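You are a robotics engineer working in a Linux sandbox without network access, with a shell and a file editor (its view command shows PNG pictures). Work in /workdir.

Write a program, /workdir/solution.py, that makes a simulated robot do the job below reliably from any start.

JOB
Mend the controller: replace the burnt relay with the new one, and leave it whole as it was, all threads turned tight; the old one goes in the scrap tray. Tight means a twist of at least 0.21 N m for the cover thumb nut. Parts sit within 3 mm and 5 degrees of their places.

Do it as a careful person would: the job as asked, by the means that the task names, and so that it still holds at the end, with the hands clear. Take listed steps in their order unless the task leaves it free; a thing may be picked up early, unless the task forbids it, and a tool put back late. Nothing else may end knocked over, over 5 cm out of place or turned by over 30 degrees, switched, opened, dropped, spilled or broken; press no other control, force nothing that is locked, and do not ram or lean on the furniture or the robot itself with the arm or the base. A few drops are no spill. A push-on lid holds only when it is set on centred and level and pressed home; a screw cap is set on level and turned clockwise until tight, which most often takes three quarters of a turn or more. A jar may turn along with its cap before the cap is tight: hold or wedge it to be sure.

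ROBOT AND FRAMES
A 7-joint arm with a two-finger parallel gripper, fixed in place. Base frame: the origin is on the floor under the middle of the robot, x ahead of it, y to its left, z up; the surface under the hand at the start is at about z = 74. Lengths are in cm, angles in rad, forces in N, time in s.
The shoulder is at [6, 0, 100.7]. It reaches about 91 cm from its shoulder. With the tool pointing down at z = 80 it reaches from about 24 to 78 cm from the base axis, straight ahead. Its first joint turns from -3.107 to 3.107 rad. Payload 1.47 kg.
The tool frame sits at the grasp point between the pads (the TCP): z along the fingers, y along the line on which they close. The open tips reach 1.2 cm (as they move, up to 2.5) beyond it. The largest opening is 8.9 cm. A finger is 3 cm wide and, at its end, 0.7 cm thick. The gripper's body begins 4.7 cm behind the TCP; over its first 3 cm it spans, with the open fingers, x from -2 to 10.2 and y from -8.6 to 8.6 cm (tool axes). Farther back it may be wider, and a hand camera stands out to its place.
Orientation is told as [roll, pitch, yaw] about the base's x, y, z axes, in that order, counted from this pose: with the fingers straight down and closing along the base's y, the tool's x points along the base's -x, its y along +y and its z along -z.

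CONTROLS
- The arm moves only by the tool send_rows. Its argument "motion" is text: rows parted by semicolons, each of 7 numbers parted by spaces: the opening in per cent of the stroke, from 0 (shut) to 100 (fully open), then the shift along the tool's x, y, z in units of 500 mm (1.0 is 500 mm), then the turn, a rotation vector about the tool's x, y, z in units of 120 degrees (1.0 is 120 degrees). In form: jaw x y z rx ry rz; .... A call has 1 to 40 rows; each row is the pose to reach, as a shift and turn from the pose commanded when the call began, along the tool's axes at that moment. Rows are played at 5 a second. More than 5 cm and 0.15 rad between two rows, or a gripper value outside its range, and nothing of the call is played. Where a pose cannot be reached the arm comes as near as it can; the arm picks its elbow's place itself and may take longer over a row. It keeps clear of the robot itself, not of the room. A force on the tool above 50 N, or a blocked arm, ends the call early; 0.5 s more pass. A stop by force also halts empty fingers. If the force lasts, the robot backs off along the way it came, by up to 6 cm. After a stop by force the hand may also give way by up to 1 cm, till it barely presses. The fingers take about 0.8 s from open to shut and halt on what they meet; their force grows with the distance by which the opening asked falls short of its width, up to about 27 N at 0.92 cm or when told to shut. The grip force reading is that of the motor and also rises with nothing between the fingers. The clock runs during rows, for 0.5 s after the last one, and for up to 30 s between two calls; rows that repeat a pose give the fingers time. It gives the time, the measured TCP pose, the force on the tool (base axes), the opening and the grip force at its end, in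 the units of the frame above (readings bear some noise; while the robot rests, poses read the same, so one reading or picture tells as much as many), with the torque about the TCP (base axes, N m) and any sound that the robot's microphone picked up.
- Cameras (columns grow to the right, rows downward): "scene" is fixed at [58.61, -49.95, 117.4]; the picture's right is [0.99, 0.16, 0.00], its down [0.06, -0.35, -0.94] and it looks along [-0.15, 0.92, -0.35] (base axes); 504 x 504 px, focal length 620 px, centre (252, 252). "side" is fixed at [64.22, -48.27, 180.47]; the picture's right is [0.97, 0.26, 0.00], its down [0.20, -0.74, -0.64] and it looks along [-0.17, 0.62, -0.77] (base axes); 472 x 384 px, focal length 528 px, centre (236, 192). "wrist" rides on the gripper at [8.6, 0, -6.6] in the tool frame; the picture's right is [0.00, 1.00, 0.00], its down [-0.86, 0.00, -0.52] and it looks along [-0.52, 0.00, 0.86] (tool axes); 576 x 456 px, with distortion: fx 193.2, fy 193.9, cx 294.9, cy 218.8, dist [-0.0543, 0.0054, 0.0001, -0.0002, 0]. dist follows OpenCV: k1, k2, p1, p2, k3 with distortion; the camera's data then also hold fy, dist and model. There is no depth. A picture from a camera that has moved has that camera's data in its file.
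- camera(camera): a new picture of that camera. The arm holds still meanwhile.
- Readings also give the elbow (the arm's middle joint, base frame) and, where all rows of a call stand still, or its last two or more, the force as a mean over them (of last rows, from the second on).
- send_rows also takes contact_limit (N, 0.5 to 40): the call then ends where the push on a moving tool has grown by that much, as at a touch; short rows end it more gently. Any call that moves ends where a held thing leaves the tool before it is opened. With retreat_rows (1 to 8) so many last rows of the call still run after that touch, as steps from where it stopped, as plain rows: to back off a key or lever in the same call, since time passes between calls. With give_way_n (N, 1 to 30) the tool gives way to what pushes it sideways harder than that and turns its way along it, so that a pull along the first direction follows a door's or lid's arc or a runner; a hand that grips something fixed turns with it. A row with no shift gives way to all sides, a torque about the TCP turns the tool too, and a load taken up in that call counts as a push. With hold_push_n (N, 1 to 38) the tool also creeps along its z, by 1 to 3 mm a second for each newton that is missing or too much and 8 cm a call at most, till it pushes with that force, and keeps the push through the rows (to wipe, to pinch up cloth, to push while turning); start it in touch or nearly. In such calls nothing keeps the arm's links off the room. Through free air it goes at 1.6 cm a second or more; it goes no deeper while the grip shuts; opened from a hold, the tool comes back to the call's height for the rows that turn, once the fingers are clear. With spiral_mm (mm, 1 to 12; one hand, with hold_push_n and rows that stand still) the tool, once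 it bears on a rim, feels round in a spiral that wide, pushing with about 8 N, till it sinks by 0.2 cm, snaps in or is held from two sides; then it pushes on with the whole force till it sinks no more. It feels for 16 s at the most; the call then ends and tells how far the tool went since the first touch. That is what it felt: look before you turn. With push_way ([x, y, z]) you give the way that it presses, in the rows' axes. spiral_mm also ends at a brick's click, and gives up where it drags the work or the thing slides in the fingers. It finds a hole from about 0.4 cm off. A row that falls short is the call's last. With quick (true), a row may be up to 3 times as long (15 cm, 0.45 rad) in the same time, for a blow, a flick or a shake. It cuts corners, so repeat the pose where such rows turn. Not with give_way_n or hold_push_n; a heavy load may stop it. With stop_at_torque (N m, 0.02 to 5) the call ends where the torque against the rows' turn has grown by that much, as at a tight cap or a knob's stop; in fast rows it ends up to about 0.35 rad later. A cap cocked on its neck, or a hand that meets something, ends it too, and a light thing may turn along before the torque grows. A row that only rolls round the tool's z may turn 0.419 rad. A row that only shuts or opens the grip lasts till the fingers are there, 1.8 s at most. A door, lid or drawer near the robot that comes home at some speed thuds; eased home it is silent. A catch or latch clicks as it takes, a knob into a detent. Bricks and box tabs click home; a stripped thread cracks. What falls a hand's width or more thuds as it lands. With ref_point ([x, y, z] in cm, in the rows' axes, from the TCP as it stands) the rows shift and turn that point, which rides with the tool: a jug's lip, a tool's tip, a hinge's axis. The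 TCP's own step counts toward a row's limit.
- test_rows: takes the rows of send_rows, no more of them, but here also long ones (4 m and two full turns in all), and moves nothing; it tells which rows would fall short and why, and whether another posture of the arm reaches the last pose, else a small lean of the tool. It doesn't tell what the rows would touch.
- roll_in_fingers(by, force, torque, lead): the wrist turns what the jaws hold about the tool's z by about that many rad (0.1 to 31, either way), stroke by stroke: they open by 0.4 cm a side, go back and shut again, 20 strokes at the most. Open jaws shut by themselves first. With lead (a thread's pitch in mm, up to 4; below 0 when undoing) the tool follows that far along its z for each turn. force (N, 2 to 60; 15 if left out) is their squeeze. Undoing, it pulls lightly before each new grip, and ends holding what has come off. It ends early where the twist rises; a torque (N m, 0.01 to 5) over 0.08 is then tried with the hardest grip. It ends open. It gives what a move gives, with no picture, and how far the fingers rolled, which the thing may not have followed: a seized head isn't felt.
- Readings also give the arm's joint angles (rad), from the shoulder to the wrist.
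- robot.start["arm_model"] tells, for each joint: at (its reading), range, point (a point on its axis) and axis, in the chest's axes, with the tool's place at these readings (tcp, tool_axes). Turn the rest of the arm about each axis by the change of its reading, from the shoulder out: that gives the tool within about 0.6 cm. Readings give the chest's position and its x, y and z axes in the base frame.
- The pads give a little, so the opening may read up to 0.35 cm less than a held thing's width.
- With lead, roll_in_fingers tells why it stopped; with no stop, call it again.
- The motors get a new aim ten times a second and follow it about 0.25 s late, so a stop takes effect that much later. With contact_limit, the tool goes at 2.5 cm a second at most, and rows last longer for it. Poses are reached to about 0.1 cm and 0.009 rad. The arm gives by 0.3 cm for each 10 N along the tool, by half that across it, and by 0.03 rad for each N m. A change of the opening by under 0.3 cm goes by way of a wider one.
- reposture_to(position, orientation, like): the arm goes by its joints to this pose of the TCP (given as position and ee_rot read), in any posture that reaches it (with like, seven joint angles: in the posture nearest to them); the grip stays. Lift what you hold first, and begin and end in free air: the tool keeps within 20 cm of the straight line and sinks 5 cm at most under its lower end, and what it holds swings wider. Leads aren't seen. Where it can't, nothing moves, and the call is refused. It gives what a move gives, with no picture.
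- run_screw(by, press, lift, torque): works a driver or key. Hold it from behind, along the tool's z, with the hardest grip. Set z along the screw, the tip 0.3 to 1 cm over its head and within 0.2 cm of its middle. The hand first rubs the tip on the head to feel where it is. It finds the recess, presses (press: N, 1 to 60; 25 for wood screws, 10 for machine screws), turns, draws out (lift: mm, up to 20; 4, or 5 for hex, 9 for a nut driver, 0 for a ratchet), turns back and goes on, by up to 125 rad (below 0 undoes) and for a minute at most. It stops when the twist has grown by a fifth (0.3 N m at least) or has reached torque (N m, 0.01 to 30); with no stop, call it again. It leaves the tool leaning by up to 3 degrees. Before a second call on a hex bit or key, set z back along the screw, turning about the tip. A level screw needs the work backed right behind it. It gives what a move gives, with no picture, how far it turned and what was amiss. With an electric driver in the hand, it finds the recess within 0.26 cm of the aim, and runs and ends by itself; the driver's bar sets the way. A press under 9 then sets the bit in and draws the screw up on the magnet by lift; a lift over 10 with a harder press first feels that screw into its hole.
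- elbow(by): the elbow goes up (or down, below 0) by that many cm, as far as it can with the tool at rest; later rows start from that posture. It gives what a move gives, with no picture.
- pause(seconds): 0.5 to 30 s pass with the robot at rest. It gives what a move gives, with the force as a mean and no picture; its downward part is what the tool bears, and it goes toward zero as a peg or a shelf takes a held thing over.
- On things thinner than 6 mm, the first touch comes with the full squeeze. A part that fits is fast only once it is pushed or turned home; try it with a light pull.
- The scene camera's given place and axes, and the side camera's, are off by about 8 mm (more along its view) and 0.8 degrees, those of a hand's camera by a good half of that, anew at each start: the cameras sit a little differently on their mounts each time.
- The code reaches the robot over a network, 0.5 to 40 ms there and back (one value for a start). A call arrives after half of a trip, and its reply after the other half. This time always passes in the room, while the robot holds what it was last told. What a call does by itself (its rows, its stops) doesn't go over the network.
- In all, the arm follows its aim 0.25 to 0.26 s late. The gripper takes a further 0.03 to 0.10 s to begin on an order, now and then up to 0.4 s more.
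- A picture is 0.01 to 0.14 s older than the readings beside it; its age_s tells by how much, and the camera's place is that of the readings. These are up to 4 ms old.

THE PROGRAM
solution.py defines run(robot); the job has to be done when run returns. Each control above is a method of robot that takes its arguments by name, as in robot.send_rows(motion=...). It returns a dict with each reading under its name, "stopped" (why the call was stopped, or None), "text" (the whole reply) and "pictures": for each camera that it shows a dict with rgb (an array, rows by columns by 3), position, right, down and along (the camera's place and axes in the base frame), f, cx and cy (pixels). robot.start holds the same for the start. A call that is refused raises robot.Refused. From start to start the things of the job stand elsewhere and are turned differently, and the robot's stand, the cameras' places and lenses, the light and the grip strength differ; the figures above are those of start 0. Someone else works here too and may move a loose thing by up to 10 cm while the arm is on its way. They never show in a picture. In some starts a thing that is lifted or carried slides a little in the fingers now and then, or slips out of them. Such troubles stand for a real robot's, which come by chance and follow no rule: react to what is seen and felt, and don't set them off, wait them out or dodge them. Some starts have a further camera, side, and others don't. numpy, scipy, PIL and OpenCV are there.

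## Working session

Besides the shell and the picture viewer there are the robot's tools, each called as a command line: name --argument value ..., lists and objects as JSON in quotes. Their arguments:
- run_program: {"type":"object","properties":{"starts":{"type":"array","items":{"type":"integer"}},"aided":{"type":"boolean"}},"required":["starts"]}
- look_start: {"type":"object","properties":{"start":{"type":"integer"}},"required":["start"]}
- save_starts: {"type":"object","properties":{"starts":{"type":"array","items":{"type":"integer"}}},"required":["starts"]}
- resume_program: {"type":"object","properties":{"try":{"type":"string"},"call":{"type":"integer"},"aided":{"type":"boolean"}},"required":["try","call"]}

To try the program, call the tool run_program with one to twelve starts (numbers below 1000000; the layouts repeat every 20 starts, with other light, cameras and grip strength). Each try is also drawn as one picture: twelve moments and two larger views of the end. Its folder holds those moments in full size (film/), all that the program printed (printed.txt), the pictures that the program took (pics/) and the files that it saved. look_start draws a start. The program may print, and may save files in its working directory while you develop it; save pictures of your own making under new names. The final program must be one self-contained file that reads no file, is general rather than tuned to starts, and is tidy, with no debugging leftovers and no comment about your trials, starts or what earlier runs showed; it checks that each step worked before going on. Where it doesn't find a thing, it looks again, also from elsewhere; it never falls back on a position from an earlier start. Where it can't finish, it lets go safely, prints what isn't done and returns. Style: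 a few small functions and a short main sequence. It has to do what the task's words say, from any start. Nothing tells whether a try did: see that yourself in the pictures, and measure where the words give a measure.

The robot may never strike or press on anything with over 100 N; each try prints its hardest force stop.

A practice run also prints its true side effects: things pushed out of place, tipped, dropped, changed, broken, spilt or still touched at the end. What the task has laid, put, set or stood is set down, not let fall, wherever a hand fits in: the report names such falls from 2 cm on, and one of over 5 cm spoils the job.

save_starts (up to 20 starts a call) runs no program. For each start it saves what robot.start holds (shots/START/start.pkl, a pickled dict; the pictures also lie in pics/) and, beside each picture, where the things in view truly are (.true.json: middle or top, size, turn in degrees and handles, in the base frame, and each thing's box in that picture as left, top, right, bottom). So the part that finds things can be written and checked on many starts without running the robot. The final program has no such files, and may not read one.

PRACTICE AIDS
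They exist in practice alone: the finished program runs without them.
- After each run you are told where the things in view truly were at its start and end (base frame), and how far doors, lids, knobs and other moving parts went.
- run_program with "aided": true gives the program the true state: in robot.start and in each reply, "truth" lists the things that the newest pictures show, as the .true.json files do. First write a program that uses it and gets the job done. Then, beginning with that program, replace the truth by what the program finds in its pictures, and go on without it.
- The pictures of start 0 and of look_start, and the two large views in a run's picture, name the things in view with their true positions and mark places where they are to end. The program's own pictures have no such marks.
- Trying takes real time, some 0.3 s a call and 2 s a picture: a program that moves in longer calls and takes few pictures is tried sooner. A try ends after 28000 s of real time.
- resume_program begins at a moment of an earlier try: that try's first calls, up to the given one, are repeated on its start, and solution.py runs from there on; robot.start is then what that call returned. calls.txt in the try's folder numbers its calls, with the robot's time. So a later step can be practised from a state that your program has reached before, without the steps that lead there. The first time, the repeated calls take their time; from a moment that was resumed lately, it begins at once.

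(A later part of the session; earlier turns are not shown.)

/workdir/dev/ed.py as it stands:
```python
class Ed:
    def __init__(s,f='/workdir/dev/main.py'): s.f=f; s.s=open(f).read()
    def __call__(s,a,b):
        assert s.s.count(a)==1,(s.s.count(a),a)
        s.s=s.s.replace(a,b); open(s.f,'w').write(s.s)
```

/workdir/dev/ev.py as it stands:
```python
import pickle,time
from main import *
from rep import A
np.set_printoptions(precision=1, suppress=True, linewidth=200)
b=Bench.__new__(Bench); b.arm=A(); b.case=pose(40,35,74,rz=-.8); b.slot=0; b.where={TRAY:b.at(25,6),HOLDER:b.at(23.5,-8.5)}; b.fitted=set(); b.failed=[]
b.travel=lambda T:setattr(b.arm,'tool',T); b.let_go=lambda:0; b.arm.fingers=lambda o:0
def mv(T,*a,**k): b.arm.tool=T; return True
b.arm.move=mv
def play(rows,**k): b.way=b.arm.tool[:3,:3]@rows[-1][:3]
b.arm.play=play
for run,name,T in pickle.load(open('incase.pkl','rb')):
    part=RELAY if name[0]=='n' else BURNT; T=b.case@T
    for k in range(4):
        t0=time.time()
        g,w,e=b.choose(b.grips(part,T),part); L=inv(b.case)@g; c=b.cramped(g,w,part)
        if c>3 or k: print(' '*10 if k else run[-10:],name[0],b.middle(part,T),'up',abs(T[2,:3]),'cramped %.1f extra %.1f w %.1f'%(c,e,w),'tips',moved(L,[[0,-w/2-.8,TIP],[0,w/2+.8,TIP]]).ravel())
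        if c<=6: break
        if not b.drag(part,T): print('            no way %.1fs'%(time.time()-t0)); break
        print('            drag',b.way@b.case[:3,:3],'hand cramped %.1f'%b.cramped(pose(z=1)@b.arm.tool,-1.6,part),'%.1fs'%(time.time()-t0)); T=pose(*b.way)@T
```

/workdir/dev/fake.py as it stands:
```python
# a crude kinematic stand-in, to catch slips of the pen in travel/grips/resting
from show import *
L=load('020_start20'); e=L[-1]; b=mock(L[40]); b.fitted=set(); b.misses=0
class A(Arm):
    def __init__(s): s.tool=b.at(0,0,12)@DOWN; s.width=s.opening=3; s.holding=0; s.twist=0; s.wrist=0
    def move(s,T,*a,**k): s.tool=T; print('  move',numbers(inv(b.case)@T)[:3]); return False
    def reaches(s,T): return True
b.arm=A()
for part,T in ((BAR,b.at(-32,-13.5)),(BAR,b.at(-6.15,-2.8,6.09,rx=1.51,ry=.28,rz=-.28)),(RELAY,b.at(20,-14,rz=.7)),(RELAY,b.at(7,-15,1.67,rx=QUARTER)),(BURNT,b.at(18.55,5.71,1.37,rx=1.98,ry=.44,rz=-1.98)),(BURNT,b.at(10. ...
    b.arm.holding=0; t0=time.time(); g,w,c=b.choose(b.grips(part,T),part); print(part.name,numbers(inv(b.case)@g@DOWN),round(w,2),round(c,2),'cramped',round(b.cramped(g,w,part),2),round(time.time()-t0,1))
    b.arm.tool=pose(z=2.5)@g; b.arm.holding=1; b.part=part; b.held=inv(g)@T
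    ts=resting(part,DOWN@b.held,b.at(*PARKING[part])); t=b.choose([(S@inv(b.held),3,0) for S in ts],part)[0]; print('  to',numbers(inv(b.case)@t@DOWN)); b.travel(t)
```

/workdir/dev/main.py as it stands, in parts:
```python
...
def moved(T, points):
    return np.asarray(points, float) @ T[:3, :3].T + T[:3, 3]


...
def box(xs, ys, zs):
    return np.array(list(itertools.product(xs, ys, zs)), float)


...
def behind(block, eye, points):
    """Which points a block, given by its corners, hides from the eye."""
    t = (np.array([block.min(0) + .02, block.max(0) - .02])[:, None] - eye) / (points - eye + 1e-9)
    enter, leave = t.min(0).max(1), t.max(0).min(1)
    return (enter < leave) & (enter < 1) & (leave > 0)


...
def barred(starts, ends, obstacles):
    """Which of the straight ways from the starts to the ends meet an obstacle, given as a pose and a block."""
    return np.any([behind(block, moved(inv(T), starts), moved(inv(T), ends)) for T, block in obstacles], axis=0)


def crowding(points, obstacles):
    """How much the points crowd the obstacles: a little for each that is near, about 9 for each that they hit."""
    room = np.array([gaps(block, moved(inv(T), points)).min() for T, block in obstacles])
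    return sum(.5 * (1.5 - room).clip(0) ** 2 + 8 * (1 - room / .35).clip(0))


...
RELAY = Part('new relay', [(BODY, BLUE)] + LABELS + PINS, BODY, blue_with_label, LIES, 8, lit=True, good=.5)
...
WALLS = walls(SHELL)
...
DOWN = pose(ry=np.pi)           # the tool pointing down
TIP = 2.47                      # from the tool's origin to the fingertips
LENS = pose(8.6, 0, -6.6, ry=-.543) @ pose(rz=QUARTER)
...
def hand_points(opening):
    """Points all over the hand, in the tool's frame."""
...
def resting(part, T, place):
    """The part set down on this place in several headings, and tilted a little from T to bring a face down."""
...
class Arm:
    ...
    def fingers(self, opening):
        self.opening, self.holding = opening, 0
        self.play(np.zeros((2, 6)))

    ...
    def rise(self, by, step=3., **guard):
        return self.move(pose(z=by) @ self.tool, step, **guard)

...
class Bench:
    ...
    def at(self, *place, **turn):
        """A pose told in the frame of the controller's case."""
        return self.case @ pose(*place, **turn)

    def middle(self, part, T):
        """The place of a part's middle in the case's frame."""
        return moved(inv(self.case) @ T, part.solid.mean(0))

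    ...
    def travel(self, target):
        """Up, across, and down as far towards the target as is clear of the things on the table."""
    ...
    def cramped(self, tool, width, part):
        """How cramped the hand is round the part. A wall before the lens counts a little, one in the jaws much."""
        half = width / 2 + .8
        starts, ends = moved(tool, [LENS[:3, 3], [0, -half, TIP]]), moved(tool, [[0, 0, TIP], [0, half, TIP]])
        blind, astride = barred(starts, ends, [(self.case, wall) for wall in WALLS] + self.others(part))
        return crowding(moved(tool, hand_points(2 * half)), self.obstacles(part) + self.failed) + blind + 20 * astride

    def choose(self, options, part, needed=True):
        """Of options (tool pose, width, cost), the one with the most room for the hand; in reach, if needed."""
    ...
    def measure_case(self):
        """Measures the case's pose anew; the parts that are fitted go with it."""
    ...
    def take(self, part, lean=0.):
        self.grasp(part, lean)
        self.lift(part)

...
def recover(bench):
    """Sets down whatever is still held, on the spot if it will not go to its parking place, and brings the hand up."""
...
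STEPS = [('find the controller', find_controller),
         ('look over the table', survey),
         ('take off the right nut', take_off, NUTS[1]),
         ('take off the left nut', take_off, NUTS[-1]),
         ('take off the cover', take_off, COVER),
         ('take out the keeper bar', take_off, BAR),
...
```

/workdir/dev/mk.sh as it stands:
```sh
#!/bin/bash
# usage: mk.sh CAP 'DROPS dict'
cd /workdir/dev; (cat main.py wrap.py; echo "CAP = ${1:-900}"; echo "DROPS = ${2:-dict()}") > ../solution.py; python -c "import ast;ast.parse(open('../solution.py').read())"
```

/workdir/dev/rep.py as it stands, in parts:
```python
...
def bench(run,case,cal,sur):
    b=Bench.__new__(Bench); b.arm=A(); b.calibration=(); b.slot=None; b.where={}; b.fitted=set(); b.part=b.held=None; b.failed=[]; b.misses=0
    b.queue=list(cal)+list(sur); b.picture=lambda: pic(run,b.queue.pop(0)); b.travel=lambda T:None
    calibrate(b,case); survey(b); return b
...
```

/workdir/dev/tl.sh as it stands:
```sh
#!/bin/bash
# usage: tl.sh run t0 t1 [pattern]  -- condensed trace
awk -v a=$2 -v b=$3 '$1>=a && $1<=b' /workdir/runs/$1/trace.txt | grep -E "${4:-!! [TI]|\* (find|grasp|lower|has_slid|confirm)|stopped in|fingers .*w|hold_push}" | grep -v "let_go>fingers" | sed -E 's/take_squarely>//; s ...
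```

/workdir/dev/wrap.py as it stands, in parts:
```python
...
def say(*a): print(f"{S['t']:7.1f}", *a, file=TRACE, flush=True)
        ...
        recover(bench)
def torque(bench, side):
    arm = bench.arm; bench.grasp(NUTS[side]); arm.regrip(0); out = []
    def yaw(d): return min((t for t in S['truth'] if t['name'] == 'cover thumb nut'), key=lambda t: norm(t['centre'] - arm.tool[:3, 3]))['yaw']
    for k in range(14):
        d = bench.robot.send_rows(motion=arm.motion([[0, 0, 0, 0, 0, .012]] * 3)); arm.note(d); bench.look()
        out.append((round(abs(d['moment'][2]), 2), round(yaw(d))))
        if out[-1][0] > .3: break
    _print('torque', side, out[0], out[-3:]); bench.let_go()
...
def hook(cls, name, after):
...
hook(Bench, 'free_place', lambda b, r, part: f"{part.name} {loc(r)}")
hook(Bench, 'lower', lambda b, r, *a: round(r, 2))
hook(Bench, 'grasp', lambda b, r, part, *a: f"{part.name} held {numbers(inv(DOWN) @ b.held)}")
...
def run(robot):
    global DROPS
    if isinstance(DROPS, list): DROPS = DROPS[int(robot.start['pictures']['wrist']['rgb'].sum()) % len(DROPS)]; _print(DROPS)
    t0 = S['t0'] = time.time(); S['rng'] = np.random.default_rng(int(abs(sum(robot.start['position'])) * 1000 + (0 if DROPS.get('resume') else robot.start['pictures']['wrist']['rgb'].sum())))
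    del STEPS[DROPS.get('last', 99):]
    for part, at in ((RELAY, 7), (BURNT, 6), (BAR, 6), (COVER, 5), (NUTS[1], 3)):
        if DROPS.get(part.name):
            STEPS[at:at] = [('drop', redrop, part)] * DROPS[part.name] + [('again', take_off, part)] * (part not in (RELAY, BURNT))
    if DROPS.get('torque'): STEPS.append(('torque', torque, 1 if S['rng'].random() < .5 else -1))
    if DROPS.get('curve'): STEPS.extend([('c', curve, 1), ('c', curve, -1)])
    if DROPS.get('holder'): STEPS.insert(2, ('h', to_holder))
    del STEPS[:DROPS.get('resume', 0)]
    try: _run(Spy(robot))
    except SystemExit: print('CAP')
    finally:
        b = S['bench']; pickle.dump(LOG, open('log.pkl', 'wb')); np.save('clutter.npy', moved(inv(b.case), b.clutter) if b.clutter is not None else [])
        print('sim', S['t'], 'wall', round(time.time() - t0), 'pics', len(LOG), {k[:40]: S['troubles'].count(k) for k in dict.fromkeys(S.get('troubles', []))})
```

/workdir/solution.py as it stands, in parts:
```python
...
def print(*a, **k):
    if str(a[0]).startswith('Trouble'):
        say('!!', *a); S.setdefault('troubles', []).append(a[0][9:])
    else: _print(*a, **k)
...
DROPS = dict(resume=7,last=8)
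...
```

```bash
cd /workdir/dev; export OMP_NUM_THREADS=1; cat > e12.py <<'EOF'
from ed import Ed
sub = Ed()
s = sub.s
a = s.index("    def cramped(self, tool, width, part):"); b = s.index("    def choose(self, options")
sub(s[a:b], '''    def cramped(self, tool, width, part):
        """How cramped the hand is round the part. A wall before the lens counts a little, a thing in the jaws much."""
        obstacles, half = self.obstacles(part), width / 2 + .8
        eye, tip = moved(inv(self.case) @ tool, [LENS[:3, 3], [0, 0, TIP]])
        blind = any(behind(wall, eye, tip[None])[0] for wall in WALLS)
        jaws = [moved(tool, box(np.linspace(-1.2, 1.2, 5), [y], [TIP - .2])) for y in (-half, half)]
        astride = barred(*jaws, obstacles).any()
        return crowding(moved(tool, hand_points(2 * half)), obstacles + self.failed) + blind + 20 * astride

''')
EOF
python e12.py; awk 'length>120 {print FNR": "$0}' main.py; python ev.py; python fake.py | grep cramped;  ./mk.sh 1500 "dict(resume=7,last=8)"; python -c "
import base64;print('STATE =',base64.b64encode(open('state107.pkl','rb').read()))" >> ../solution.py
```

```text
21_start29 b [10.8  2.2  3.8] up [0.3 0.2 0.9] cramped 9.6 extra 5.5 w 5.2 tips [12.6 -1.4  3.5 12.6  5.4  3.5]
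            no way 4.7s
21_start31 b [10.8  5.2  2.2] up [0.2 1.  0. ] cramped 19.2 extra 2.3 w 1.7 tips [12.6  4.8  2.   9.3  4.7  1.3]
            drag [ 0. -3. -0.] hand cramped 0.9 4.7s
           b [10.8  2.2  2.2] up [0.2 1.  0. ] cramped 9.8 extra 3.9 w 5.0 tips [12.5 -1.5  3.  12.4  5.1  2.7]
            no way 4.7s
21_start31 b [10.5  3.2  3.5] up [0.2 0.3 0.9] cramped 10.8 extra 3.2 w 2.3 tips [10.5  1.5  4.8 10.6  5.3  3.7]
            no way 2.8s
21_start33 b [-8.8  4.2  2.6] up [0.1 0.6 0.8] cramped 6.8 extra 4.1 w 6.2 tips [ -4.7   4.2   2.3 -12.4   4.2   2.3]
            drag [ 3. -0.  0.] hand cramped 0.2 8.4s
           b [-5.8  4.2  2.6] up [0.1 0.6 0.8] cramped 0.8 extra 4.1 w 6.2 tips [-1.7  4.2  2.3 -9.4  4.2  2.3]
21_start40 b [10.9  3.7  3.7] up [0.2 0.  1. ] cramped 19.9 extra 4.1 w 1.7 tips [12.   2.1  3.8  9.2  3.7  3. ]
            drag [0.  1.2 0. ] hand cramped 0.3 5.7s
           b [10.9  4.9  3.7] up [0.2 0.  1. ] cramped 9.5 extra 7.7 w 3.8 tips [10.2  2.2  4.5 10.2  7.5  4.5]
            no way 3.8s
21_start42 b [10.5  3.2  4.8] up [0.4 0.1 0.9] cramped 10.5 extra 3.4 w 3.1 tips [10.7  0.8  4.5 10.7  5.5  4.5]
            no way 5.7s
21_start42 b [10.9  5.8  3.8] up [1.  0.1 0.2] cramped 21.1 extra 4.2 w 5.1 tips [10.5  2.3  4.4 10.5  9.   4.4]
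            drag [-0.  -1.2  0. ] hand cramped 9.6 3.8s
           b [10.9  4.6  3.8] up [1.  0.1 0.2] cramped 18.8 extra 4.2 w 5.1 tips [10.5  0.7  3.3 10.5  7.4  3.3]
            no way 2.8s
21_start42 b [11.4  5.   4.1] up [1.  0.  0.2] cramped 16.4 extra 3.3 w 3.1 tips [11.   2.6  3.5 11.   7.3  3.5]
            drag [ 0. -3. -0.] hand cramped 9.2 3.8s
           b [11.4  2.   4.1] up [1.  0.  0.2] cramped 9.6 extra 4.0 w 4.1 tips [12.6 -0.9  3.5 12.6  4.8  3.5]
            no way 3.8s
21_start43 b [9.9 2.6 3.5] up [0.2 0.  1. ] cramped 19.0 extra 2.4 w 3.3 tips [10.7  4.4  4.3  8.8 -0.1  4.3]
            drag [0.8 0.8 0. ] hand cramped 2.0 3.8s
           b [10.7  3.5  3.5] up [0.2 0.  1. ] cramped 12.9 extra 5.6 w 3.5 tips [10.8  0.9  4.3 10.8  6.   4.3]
            drag [-0.  -1.2  0. ] hand cramped 0.3 4.8s
           b [10.7  2.3  3.5] up [0.2 0.  1. ] cramped 10.0 extra 5.1 w 4.5 tips [12.4 -0.8  3.2 12.4  5.3  3.2]
            no way 5.7s
21_start43 b [10.1  2.4  2.5] up [0.1 0.3 0.9] cramped 28.1 extra 3.3 w 1.7 tips [ 9.5  0.9  3.5 11.1  3.9  3.2]
            no way 1.9s
21_start43 b [11.   4.   2.6] up [0.2 0.2 1. ] cramped 19.0 extra 1.5 w 3.3 tips [11.1  1.2  1.8 11.   6.   2.6]
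            no way 5.8s
23_start61 n [-7.7  5.1  2.4] up [0. 1. 0.] cramped 9.4 extra 0.4 w 5.0 tips [ -4.8   5.2   1.7 -11.4   4.8   1.6]
            drag [ 3. -0. -0.] hand cramped 0.1 12.8s
           n [-4.7  5.1  2.4] up [0. 1. 0.] cramped 0.5 extra 0.4 w 5.0 tips [-1.8  5.2  1.7 -8.4  4.8  1.6]
23_start63 n [-9.8 -4.4  3.1] up [0.8 0.6 0.1] cramped 9.9 extra 2.8 w 3.3 tips [-11.2  -3.3   1.3  -7.5  -5.1   4.1]
            drag [ 0.   1.2 -0. ] hand cramped 0.0 4.5s
           n [-9.8 -3.2  3.1] up [0.8 0.6 0.1] cramped 9.5 extra 1.1 w 3.3 tips [-11.6  -2.8   1.3  -7.9  -4.7   4.1]
            no way 4.2s
23_start63 n [8.8 0.  4.3] up [0.2 0.1 1. ] cramped 21.0 extra 1.4 w 3.3 tips [ 8.8  2.6  4.8  9.  -2.3  5.4]
            drag [ 0. -3. -0.] hand cramped 7.3 4.8s
           n [ 8.8 -3.   4.3] up [0.2 0.1 1. ] cramped 1.6 extra 2.5 w 2.7 tips [11.  -3.7  4.4  6.8 -4.   3.6]
26_start85 b [9.8 2.3 3.6] up [0. 0. 1.] cramped 18.5 extra 4.1 w 1.7 tips [12.1  3.   3.3  9.1  4.5  3.3]
            drag [0.8 0.8 0. ] hand cramped 1.1 5.9s
           b [10.7  3.1  3.6] up [0. 0. 1.] cramped 10.8 extra 4.2 w 3.2 tips [10.7  0.7  3.3 10.7  5.5  3.3]
            no way 4.8s
26_start85 b [9.7 1.9 5. ] up [0.2 0.  1. ] cramped 9.4 extra 6.2 w 4.7 tips [ 8.9 -1.3  5.8  8.9  5.   5.8]
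            drag [ 0.   1.2 -0. ] hand cramped 3.5 3.0s
           b [9.7 3.1 5. ] up [0.2 0.  1. ] cramped 5.5 extra 3.6 w 1.7 tips [10.9  2.3  6.2  8.1  4.   5.4]
26_start85 b [10.4  4.2  2.4] up [0. 1. 0.] cramped 19.5 extra 3.7 w 4.4 tips [10.4  1.6  1.6 10.4  7.6  1.6]
            no way 7.0s
26_start85 b [10.8  2.8  2.4] up [0. 1. 0.] cramped 18.9 extra 7.0 w 5.5 tips [12.5 -0.8  2.8 12.5  6.3  2.8]
            drag [0.  1.2 0. ] hand cramped 1.0 4.9s
           b [10.8  4.   2.4] up [0. 1. 0.] cramped 19.9 extra 3.6 w 1.7 tips [12.3  3.2  1.7  9.1  3.9  1.7]
            no way 5.7s
107 n [0.8 5.2 2.8] up [0. 0. 1.] cramped 9.4 extra 0.4 w 2.7 tips [ 2.9  5.1  3.3 -1.4  5.3  3.3]
            drag [-3.  0.  0.] hand cramped 0.2 9.6s
           n [-2.2  5.2  2.8] up [0. 0. 1.] cramped 0.3 extra 0.4 w 2.7 tips [-0.1  5.1  3.3 -4.4  5.3  3.3]
107 n [0.8 5.  3.4] up [0.  0.7 0.7] cramped 7.0 extra 1.6 w 2.7 tips [ 3.   5.3  4.9 -1.4  5.4  4.9]
            drag [-3.  0.  0.] hand cramped 0.2 8.5s
           n [-2.2  5.   3.4] up [0.  0.7 0.7] cramped 0.3 extra 0.4 w 2.7 tips [-0.   5.3  3.8 -4.4  5.4  3.8]
keeper bar [-33.5  -13.5    2.64   0.    -0.     0.  ] 2.2 0.0 cramped 0.0 0.2
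keeper bar [-14.37   -3.133  10.818   0.001   0.359  -0.008] 2.2 2.19 cramped 0.13 0.2
new relay [ 20.   -14.     5.04   0.    -0.     0.7 ] 3.34 0.0 cramped 0.13 1.1
new relay [  7.    -17.485   3.41    0.     -0.      1.571] 2.74 0.4 cramped 0.0 1.2
burnt relay [16.298  4.659  2.811 -0.     0.     3.142] 5.13 2.65 cramped 1.01 1.2
burnt relay [10.6   3.8   5.74  0.   -0.   -0.  ] 2.93 3.62 cramped 14.2 1.2
cover [-30.     0.     2.94   0.    -0.    -0.  ] 1.6 0.0 cramped 0.0 0.3
right thumb nut [ -3.    -14.      2.64    0.     -0.      1.222] 2.8 0 cramped 0.0 0.3
```

```bash
cd /workdir/dev; export OMP_NUM_THREADS=1; python - <<'EOF'
from ed import Ed
sub = Ed()
sub("box(np.linspace(-1.2, 1.2, 5), [y], [TIP - .2])", "box([-.6, 0, .6], [y], [TIP - .2])")
EOF
python ev.py | grep -A2 "^23_\|^107\|^21_start3[347]\|^24\|^26_start9" | cut -c1-130;  ./mk.sh 1500 "dict(resume=7,last=8)"; python -c "
import base64;print('STATE =',base64.b64encode(open('state107.pkl','rb').read()))" >> ../solution.py
```

```text
21_start33 b [-8.8  4.2  2.6] up [0.1 0.6 0.8] cramped 6.8 extra 4.1 w 6.2 tips [ -4.7   4.2   2.3 -12.4   4.2   2.3]
            drag [ 3. -0.  0.] hand cramped 0.2 8.4s
           b [-5.8  4.2  2.6] up [0.1 0.6 0.8] cramped 0.8 extra 4.1 w 6.2 tips [-1.7  4.2  2.3 -9.4  4.2  2.3]
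--
23_start61 n [-7.7  5.1  2.4] up [0. 1. 0.] cramped 9.4 extra 0.4 w 5.0 tips [ -4.8   5.2   1.7 -11.4   4.8   1.6]
            drag [ 3. -0. -0.] hand cramped 0.1 13.8s
           n [-4.7  5.1  2.4] up [0. 1. 0.] cramped 0.5 extra 0.4 w 5.0 tips [-1.8  5.2  1.7 -8.4  4.8  1.6]
23_start63 n [-9.8 -4.4  3.1] up [0.8 0.6 0.1] cramped 9.7 extra 2.3 w 3.3 tips [-12.1  -3.7   2.2  -8.5  -5.6   5. ]
            no way 3.9s
26_start85 b [9.8 2.3 3.6] up [0. 0. 1.] cramped 19.1 extra 1.2 w 3.3 tips [10.9  4.5  4.4  8.7  0.1  4.4]
--
107 n [0.8 5.2 2.8] up [0. 0. 1.] cramped 9.4 extra 0.4 w 2.7 tips [ 2.9  5.1  3.3 -1.4  5.3  3.3]
            drag [-3.  0.  0.] hand cramped 0.2 10.2s
           n [-2.2  5.2  2.8] up [0. 0. 1.] cramped 0.3 extra 0.4 w 2.7 tips [-0.1  5.1  3.3 -4.4  5.3  3.3]
107 n [0.8 5.  3.4] up [0.  0.7 0.7] cramped 7.0 extra 1.6 w 2.7 tips [ 3.   5.3  4.9 -1.4  5.4  4.9]
            drag [-3.  0.  0.] hand cramped 0.2 9.5s
           n [-2.2  5.   3.4] up [0.  0.7 0.7] cramped 0.3 extra 0.4 w 2.7 tips [-0.   5.3  3.8 -4.4  5.4  3.8]
```

resume_program --try "027_start107" --call 285 --aided true

```text
start 107: the program ran to its end; ended at 651 s after 114 calls; force stops 0; side effects: none; picture: runs/028_start107/film.png
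truly, at the start (base frame, cm): controller cover middle [40.7, 35.4, 82.7], turned -45.0 degrees; relay middle [36.2, 20.2, 76.5], turned 132.0 degrees; cover thumb nut middle [33.1, 43.0, 82.4], turned -45.0 degrees; cover thumb nut middle [48.4, 27.7, 82.4], turned -45.0 degrees; scrap tray top [62.6, 21.9, 74.4], turned -45.0 degrees; spares holder middle [51.3, 12.7, 75.1], turned -45.0 degrees; kiln controller middle [40.7, 35.4, 78.2], turned -45.0 degrees; scrap tray middle [62.6, 21.9, 75.5], turned -45.0 degrees
truly, at the end (base frame, cm): keeper bar middle [8.5, 48.6, 74.4], turned -45.0 degrees; controller cover middle [19.6, 56.7, 75.3], turned -45.0 degrees; relay middle [36.3, 39.7, 77.8], turned -45.0 degrees; relay middle [40.7, 35.4, 77.8], turned 135.0 degrees; relay middle [45.1, 31.0, 77.8], turned -45.0 degrees; cover thumb nut middle [23.1, 33.2, 74.7], turned 17.0 degrees; cover thumb nut middle [28.8, 27.9, 74.7], turned 44.0 degrees; burnt relay middle [62.7, 21.9, 76.9], turned -90.0 degrees; scrap tray top [62.7, 21.9, 74.4], turned -45.0 degrees; kiln controller middle [40.7, 35.4, 78.2], turned -45.0 degrees; leaflet middle [48.3, 61.3, 87.3], turned -40.0 degrees; spares holder middle [51.3, 12.7, 75.1], turned -45.0 degrees; scrap tray middle [62.7, 21.9, 75.5], turned -45.0 degrees
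The controller is mended.
sim 650.5 wall 228 pics 18 {}
```

resume_program --try "027_start107" --call 310 --aided true

```text
start 107: the program ran to its end; ended at 767 s after 146 calls; force stops 0; side effects: none; picture: runs/029_start107/film.png
truly, at the start (base frame, cm): controller cover middle [40.7, 35.4, 82.7], turned -45.0 degrees; relay middle [36.2, 20.2, 76.5], turned 132.0 degrees; cover thumb nut middle [33.1, 43.0, 82.4], turned -45.0 degrees; cover thumb nut middle [48.4, 27.7, 82.4], turned -45.0 degrees; scrap tray top [62.6, 21.9, 74.4], turned -45.0 degrees; spares holder middle [51.3, 12.7, 75.1], turned -45.0 degrees; kiln controller middle [40.7, 35.4, 78.2], turned -45.0 degrees; scrap tray middle [62.6, 21.9, 75.5], turned -45.0 degrees
truly, at the end (base frame, cm): keeper bar middle [8.5, 48.6, 74.4], turned -45.0 degrees; controller cover middle [19.6, 56.7, 75.3], turned -45.0 degrees; relay middle [35.1, 38.5, 77.8], turned -45.0 degrees; relay middle [39.4, 34.1, 77.8], turned 134.0 degrees; relay middle [43.8, 29.6, 77.8], turned -45.0 degrees; cover thumb nut middle [23.1, 33.2, 74.7], turned 17.0 degrees; cover thumb nut middle [28.8, 27.9, 74.7], turned 44.0 degrees; burnt relay middle [62.7, 21.9, 76.9], turned -90.0 degrees; scrap tray top [62.7, 21.9, 74.4], turned -45.0 degrees; kiln controller middle [39.4, 34.0, 78.2], turned -45.0 degrees; leaflet middle [48.3, 61.3, 87.3], turned -40.0 degrees; spares holder middle [51.3, 12.7, 75.1], turned -45.0 degrees; scrap tray middle [62.7, 21.9, 75.5], turned -45.0 degrees
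The controller is mended.
sim 766.7 wall 244 pics 24 {}
```

```bash
cd /workdir/dev; ./tl.sh 029_start107 0 2000 | head -40; head -12 ../runs/029_start107/trace.txt | cut -c1-170
```

```text
 532.0 * find new [-0.69 5.89 5.67 3.14 -0.04 -0. ] ERR [ 0.09 0. -0.03] yaw -0.9 tilt 180/180 
 546.4 grasp>fingers [-0.78 4.22 6.91 0. 0. -1.6 ] w 2.81 
 546.4 * grasp new held [-1.67 0. -1.24 2.22 2.22 0. ] 
 554.9 * has_slid False new held [-1.67 0. -1.24 2.22 2.22 0. ] ERR [-0.01 0.07 0.01] yaw -0.4 tilt 180/179 
 564.8 stand_up>put>lower>rise>move [ 5.84 -11.8 6.22 0. -0.01 2.36] w 2.81 ['stopped in row 13
 564.8 * lower 0.01 
 577.0 * find new [ 7.1 -12.93 4.97 -1.23 2.89 -0. ] no truth 
 590.4 stand_up>grasp>fingers [ 8.65 -14.42 3.02 0.37 0.9 -0.71] w 2.78 
 590.4 * grasp new held [-2.84 0. -0.62 -1.65 1.65 -0.85] 
 603.0 * has_slid False new held [-2.84 0. -0.62 -1.65 1.65 -0.85] ERR [ 0.04 -0.02 0.01] yaw -0.3 tilt 90/90 
 612.3 stand_up>put>lower>rise>move [ 7.7 -13.77 3.85 0.72 -0.3 2.27] w 2.78 ['stopped in row 14
 612.3 * lower 0.02 
 633.4 * find new [ 9.14 -15.17 1.67 0.73 -1.76 -1.76] ERR [ 0.05 0.01 -0.03] yaw -0.3 tilt 90/90 
 645.1 grasp>fingers [ 7.4 -13.41 4.5 -0.01 0. 2.36] w 2.8 
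 645.1 * grasp new held [-2.46 0. -2.84 1.21 1.21 1.21] 
 655.4 * has_slid False new held [-2.46 0. -2.84 1.21 1.21 1.21] ERR [-0.07 0.06 -0.01] yaw -0.3 tilt 90/90 
 663.1 stand_up>put>lower>rise>move [ 6.7 -12.66 4.5 0. 0.01 -0.78] w 2.8 ['stopped in row 13
 663.1 * lower 0.0 
 673.7 * find new [ 4.98 -10.94 1.67 1.48 0.62 0.62] ERR [ 0.01 0.01 -0.03] yaw -0.3 tilt 90/90 
 687.8 stand_up>grasp>fingers [ 8.34 -14.2 3. 0.38 0.91 -0.72] w 2.79 
 687.8 * grasp new held [-1.6 0. -4.59 0.48 0.48 1.52] 
 700.5 * has_slid False new held [-1.6 0. -4.59 0.48 0.48 1.52] ERR [0. 0.04 0.03] yaw 0.4 tilt 0/0 
 709.0 stand_up>put>lower>rise>move [ 7.97 -13.98 4.66 0.71 -0.29 2.26] w 2.79 ['stopped in row 13
 709.0 * lower -0.02 
 722.8 * find new [ 7.13 -13.03 0. 0. 0. 0.78] ERR [ 0.11 -0.04 0. ] yaw 0.4 tilt 0/0 
 733.1 grasp>fingers [ 7.16 -13. 5.02 0. -0. -2.35] w 3.45 
 733.1 * grasp new held [ 0.05 0. -5.02 -0. -0. 3.14] 
 739.4 * has_slid False new held [ 0.05 0. -5.02 -0. -0. 3.14] ERR [ 0.05 -0.04 0.04] yaw 0.4 tilt 0/1 
 748.0 seat>lower>rise>move [-0.04 -0.08 7.15 0. 0.01 -3.14] w 3.39 ['stopped in row 10
 748.0 * lower 0.83 
 748.0 * has_slid False new held [ 0.05 0. -5.02 -0. -0. 3.14] ERR [ 0.09 -0.01 0.03] yaw 0.6 tilt 0/1 
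 751.6 seat {'hold_push_n': 20, 'spiral_mm': 4} [-0.03 0.02 6.32 0. -0. -3.14] w 3.39 ['the tool went since the first touch: [0.02, 0.04, -0.63]', 'he
 758.8 fingers [-0. 0.07 12.21 0. -0. -3.14] w 1.0 
 763.6 rise>move [-0.05 0.01 8.8 0. -0. -3.14] w 1.0 ['stopped in row 15
  505.0    _run_code>init>let_go>fingers   [ 0.85  5.71 21.46 -0.    0.   -0.01] F [-0.8, 1.0, -0.4] Mz -0.01 w 3.0 q [ 0.69 -0.24  1.17 -1.41] 
  507.2    _run_code>init>let_go>rise>move   [ 0.97  5.78 24.43 -0.    0.   -0.01] F [-0.2, -0.1, 0.2] Mz -0.01 w 3.0 q [ 0.69 -0.22  1.25 -1.42] 
  508.3    _run_code>init>let_go>travel>move   [ 0.97  5.78 24.43 -0.    0.   -0.01] F [-0.6, -0.5, 0.2] Mz 0.0 w 3.0 q [ 0.69 -0.22  1.25 -1.42] 
  508.3 ===== plug_in [] ERR [1.35 1.36 0.03] yaw -0.09
  509.6     elbow {'by': 20} [ 0.96  5.78 24.44 -0.    0.01 -0.01] F [0.4, 0.5, 1.1] Mz -0.01 w 3.0 q [ 0.19 -0.05  1.23 -1.54] ['out of reach, approached as far as the a
  511.1    measure_case>look_from>look>travel>move   [ 2.52 -0.06 17.04  0.   -0.    0.  ] F [-0.3, 0.0, 0.2] Mz -0.03 w 3.0 q [ 0.19 -0.04  0.96 -1.59] 
  511.1    PIC 0 plug_in>measure_case>look_from>look
  514.5    measure_case>look_from>look>travel>move   [ 0.02 -5.55 16.97 -0.   -0.   -1.57] F [0.2, 0.1, 0.1] Mz 0.0 w 3.0 q [0.18 0.01 0.93 0.01] 
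  514.5    PIC 1 plug_in>measure_case>look_from>look
  514.5 * measure_case ERR [0.05 0.02 0.03] yaw -0.52 cpu 0.2
  518.0    take_squarely>take>grasp>find>inspect>look_from>look>travel>move   [ 4.61  1.16 13.    0.    0.    0.  ] F [-0.3, 0.2, -0.5] Mz -0.03 w 4.99 q [ 0.21 -0.05  0.
  518.0    PIC 2 plug_in>take_squarely>take>grasp>find>inspect>look_from>look
```

```bash
cd /workdir/dev; ./tl.sh 028_start107 0 2000 | head -12; head -4 ../runs/028_start107/trace.txt | cut -c1-170
```

```text
 471.9 * find new [-0.6 2.33 4.24 0.04 -2.61 -1.72] ERR [ 0.05 0.01 -0.05] yaw -0.4 tilt 113/114 
 483.6 grasp>fingers [-0.64 4.6 6.97 -0. -0. -1.54] w 2.8 
 483.6 * grasp new held [ 2.26 0. -2.74 1.5 -1.5 -0.99] 
 491.1 * has_slid False new held [ 2.26 0. -2.74 1.5 -1.5 -0.99] ERR [ 0.03 -0.06 -0.06] yaw -0.1 tilt 93/93 
 500.3 lay_aside>put>lower>rise>move [ 8.25 -16.25 5.31 0.14 0.33 -0.78] w 2.8 ['stopped in row 13
 500.3 * lower 0.04 
 511.1 * find new [ 9.11 -17.06 1.67 0.73 -1.76 -1.76] ERR [ 0.11 0.01 -0.03] yaw 0.0 tilt 90/90 
 524.9 grasp>fingers [ 7.39 -15.3 3.42 0. 0. -0.79] w 2.78 
 524.9 * grasp new held [ 2.46 0. -1.75 1.21 -1.21 -1.21] 
 534.8 * has_slid False new held [ 2.46 0. -1.75 1.21 -1.21 -1.21] ERR [-0. 0. -0.05] yaw 0.3 tilt 90/90 
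 540.1 stand_up>put>lower>rise>move [ 6.63 -14.67 3.4 0. 0. 2.35] w 2.78 ['stopped in row 13
 540.1 * lower -0.02 
  451.4    _run_code>init>let_go>fingers   [-0.13  0.02 20.96  0.   -0.   -3.14] F [-0.8, 1.0, -0.4] Mz -0.01 w 3.0 q [ 0.44 -0.05  1.07  1.62] 
  453.6    _run_code>init>let_go>rise>move   [-0.04 -0.04 24.02 -0.   -0.   -3.14] F [-0.2, -0.1, 0.2] Mz -0.01 w 3.0 q [ 0.44 -0.04  1.16  1.61] 
  454.7    _run_code>init>let_go>travel>move   [-0.04 -0.04 24.01  0.   -0.   -3.14] F [-0.6, -0.5, 0.2] Mz 0.0 w 3.0 q [ 0.44 -0.04  1.16  1.61] 
  454.7 ===== plug_in [] ERR [ 0.05 -0.04  0.03] yaw -0.09
```

```bash
cd /workdir/dev; export OMP_NUM_THREADS=1; python - <<'EOF'
s=open('wrap.py').read()
s=s.replace("def torque(bench, side):","""def aimed(bench):
    arm, rng = bench.arm, S['rng']
    bench.measure_case(); bench.take(RELAY); say('!! TAKEN', RELAY.name)
    k = rng.random()
    u, v = (rng.uniform(-1, 2), rng.uniform(3.5, 5.3)) if k < .5 else (rng.uniform(-9, -3), rng.uniform(4, 5.3)) if k < .75 else (rng.uniform(-3, 9), rng.uniform(-5, -3))
    ts = resting(RELAY, DOWN @ bench.held, bench.at(u, v, 7))
    bench.travel(bench.choose([(T @ inv(bench.held), arm.width, rng.random()) for T in ts], RELAY)[0])
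    say('!! INJECTED DROP', RELAY.name, np.array([u, v, 10.]))
    arm.fingers(arm.width + 1.2); arm.rise(4); arm.fingers(0); recover(bench)
def torque(bench, side):""",1)
s=s.replace("    if DROPS.get('torque')","    STEPS[7:7] = [('aim', aimed)] * DROPS.get('aimed', 0)\n    if DROPS.get('torque')",1)
s=s.replace("hook(Bench, 'lower'","hook(Bench, 'drag', lambda b, r, part, T: f'{r} {part.name} {b.middle(part, T)}')\nhook(Bench, 'lower'",1)
open('wrap.py','w').write(s)
EOF
./mk.sh 1700 "dict(aimed=3,last=8)"
```

```text
(no output)
```

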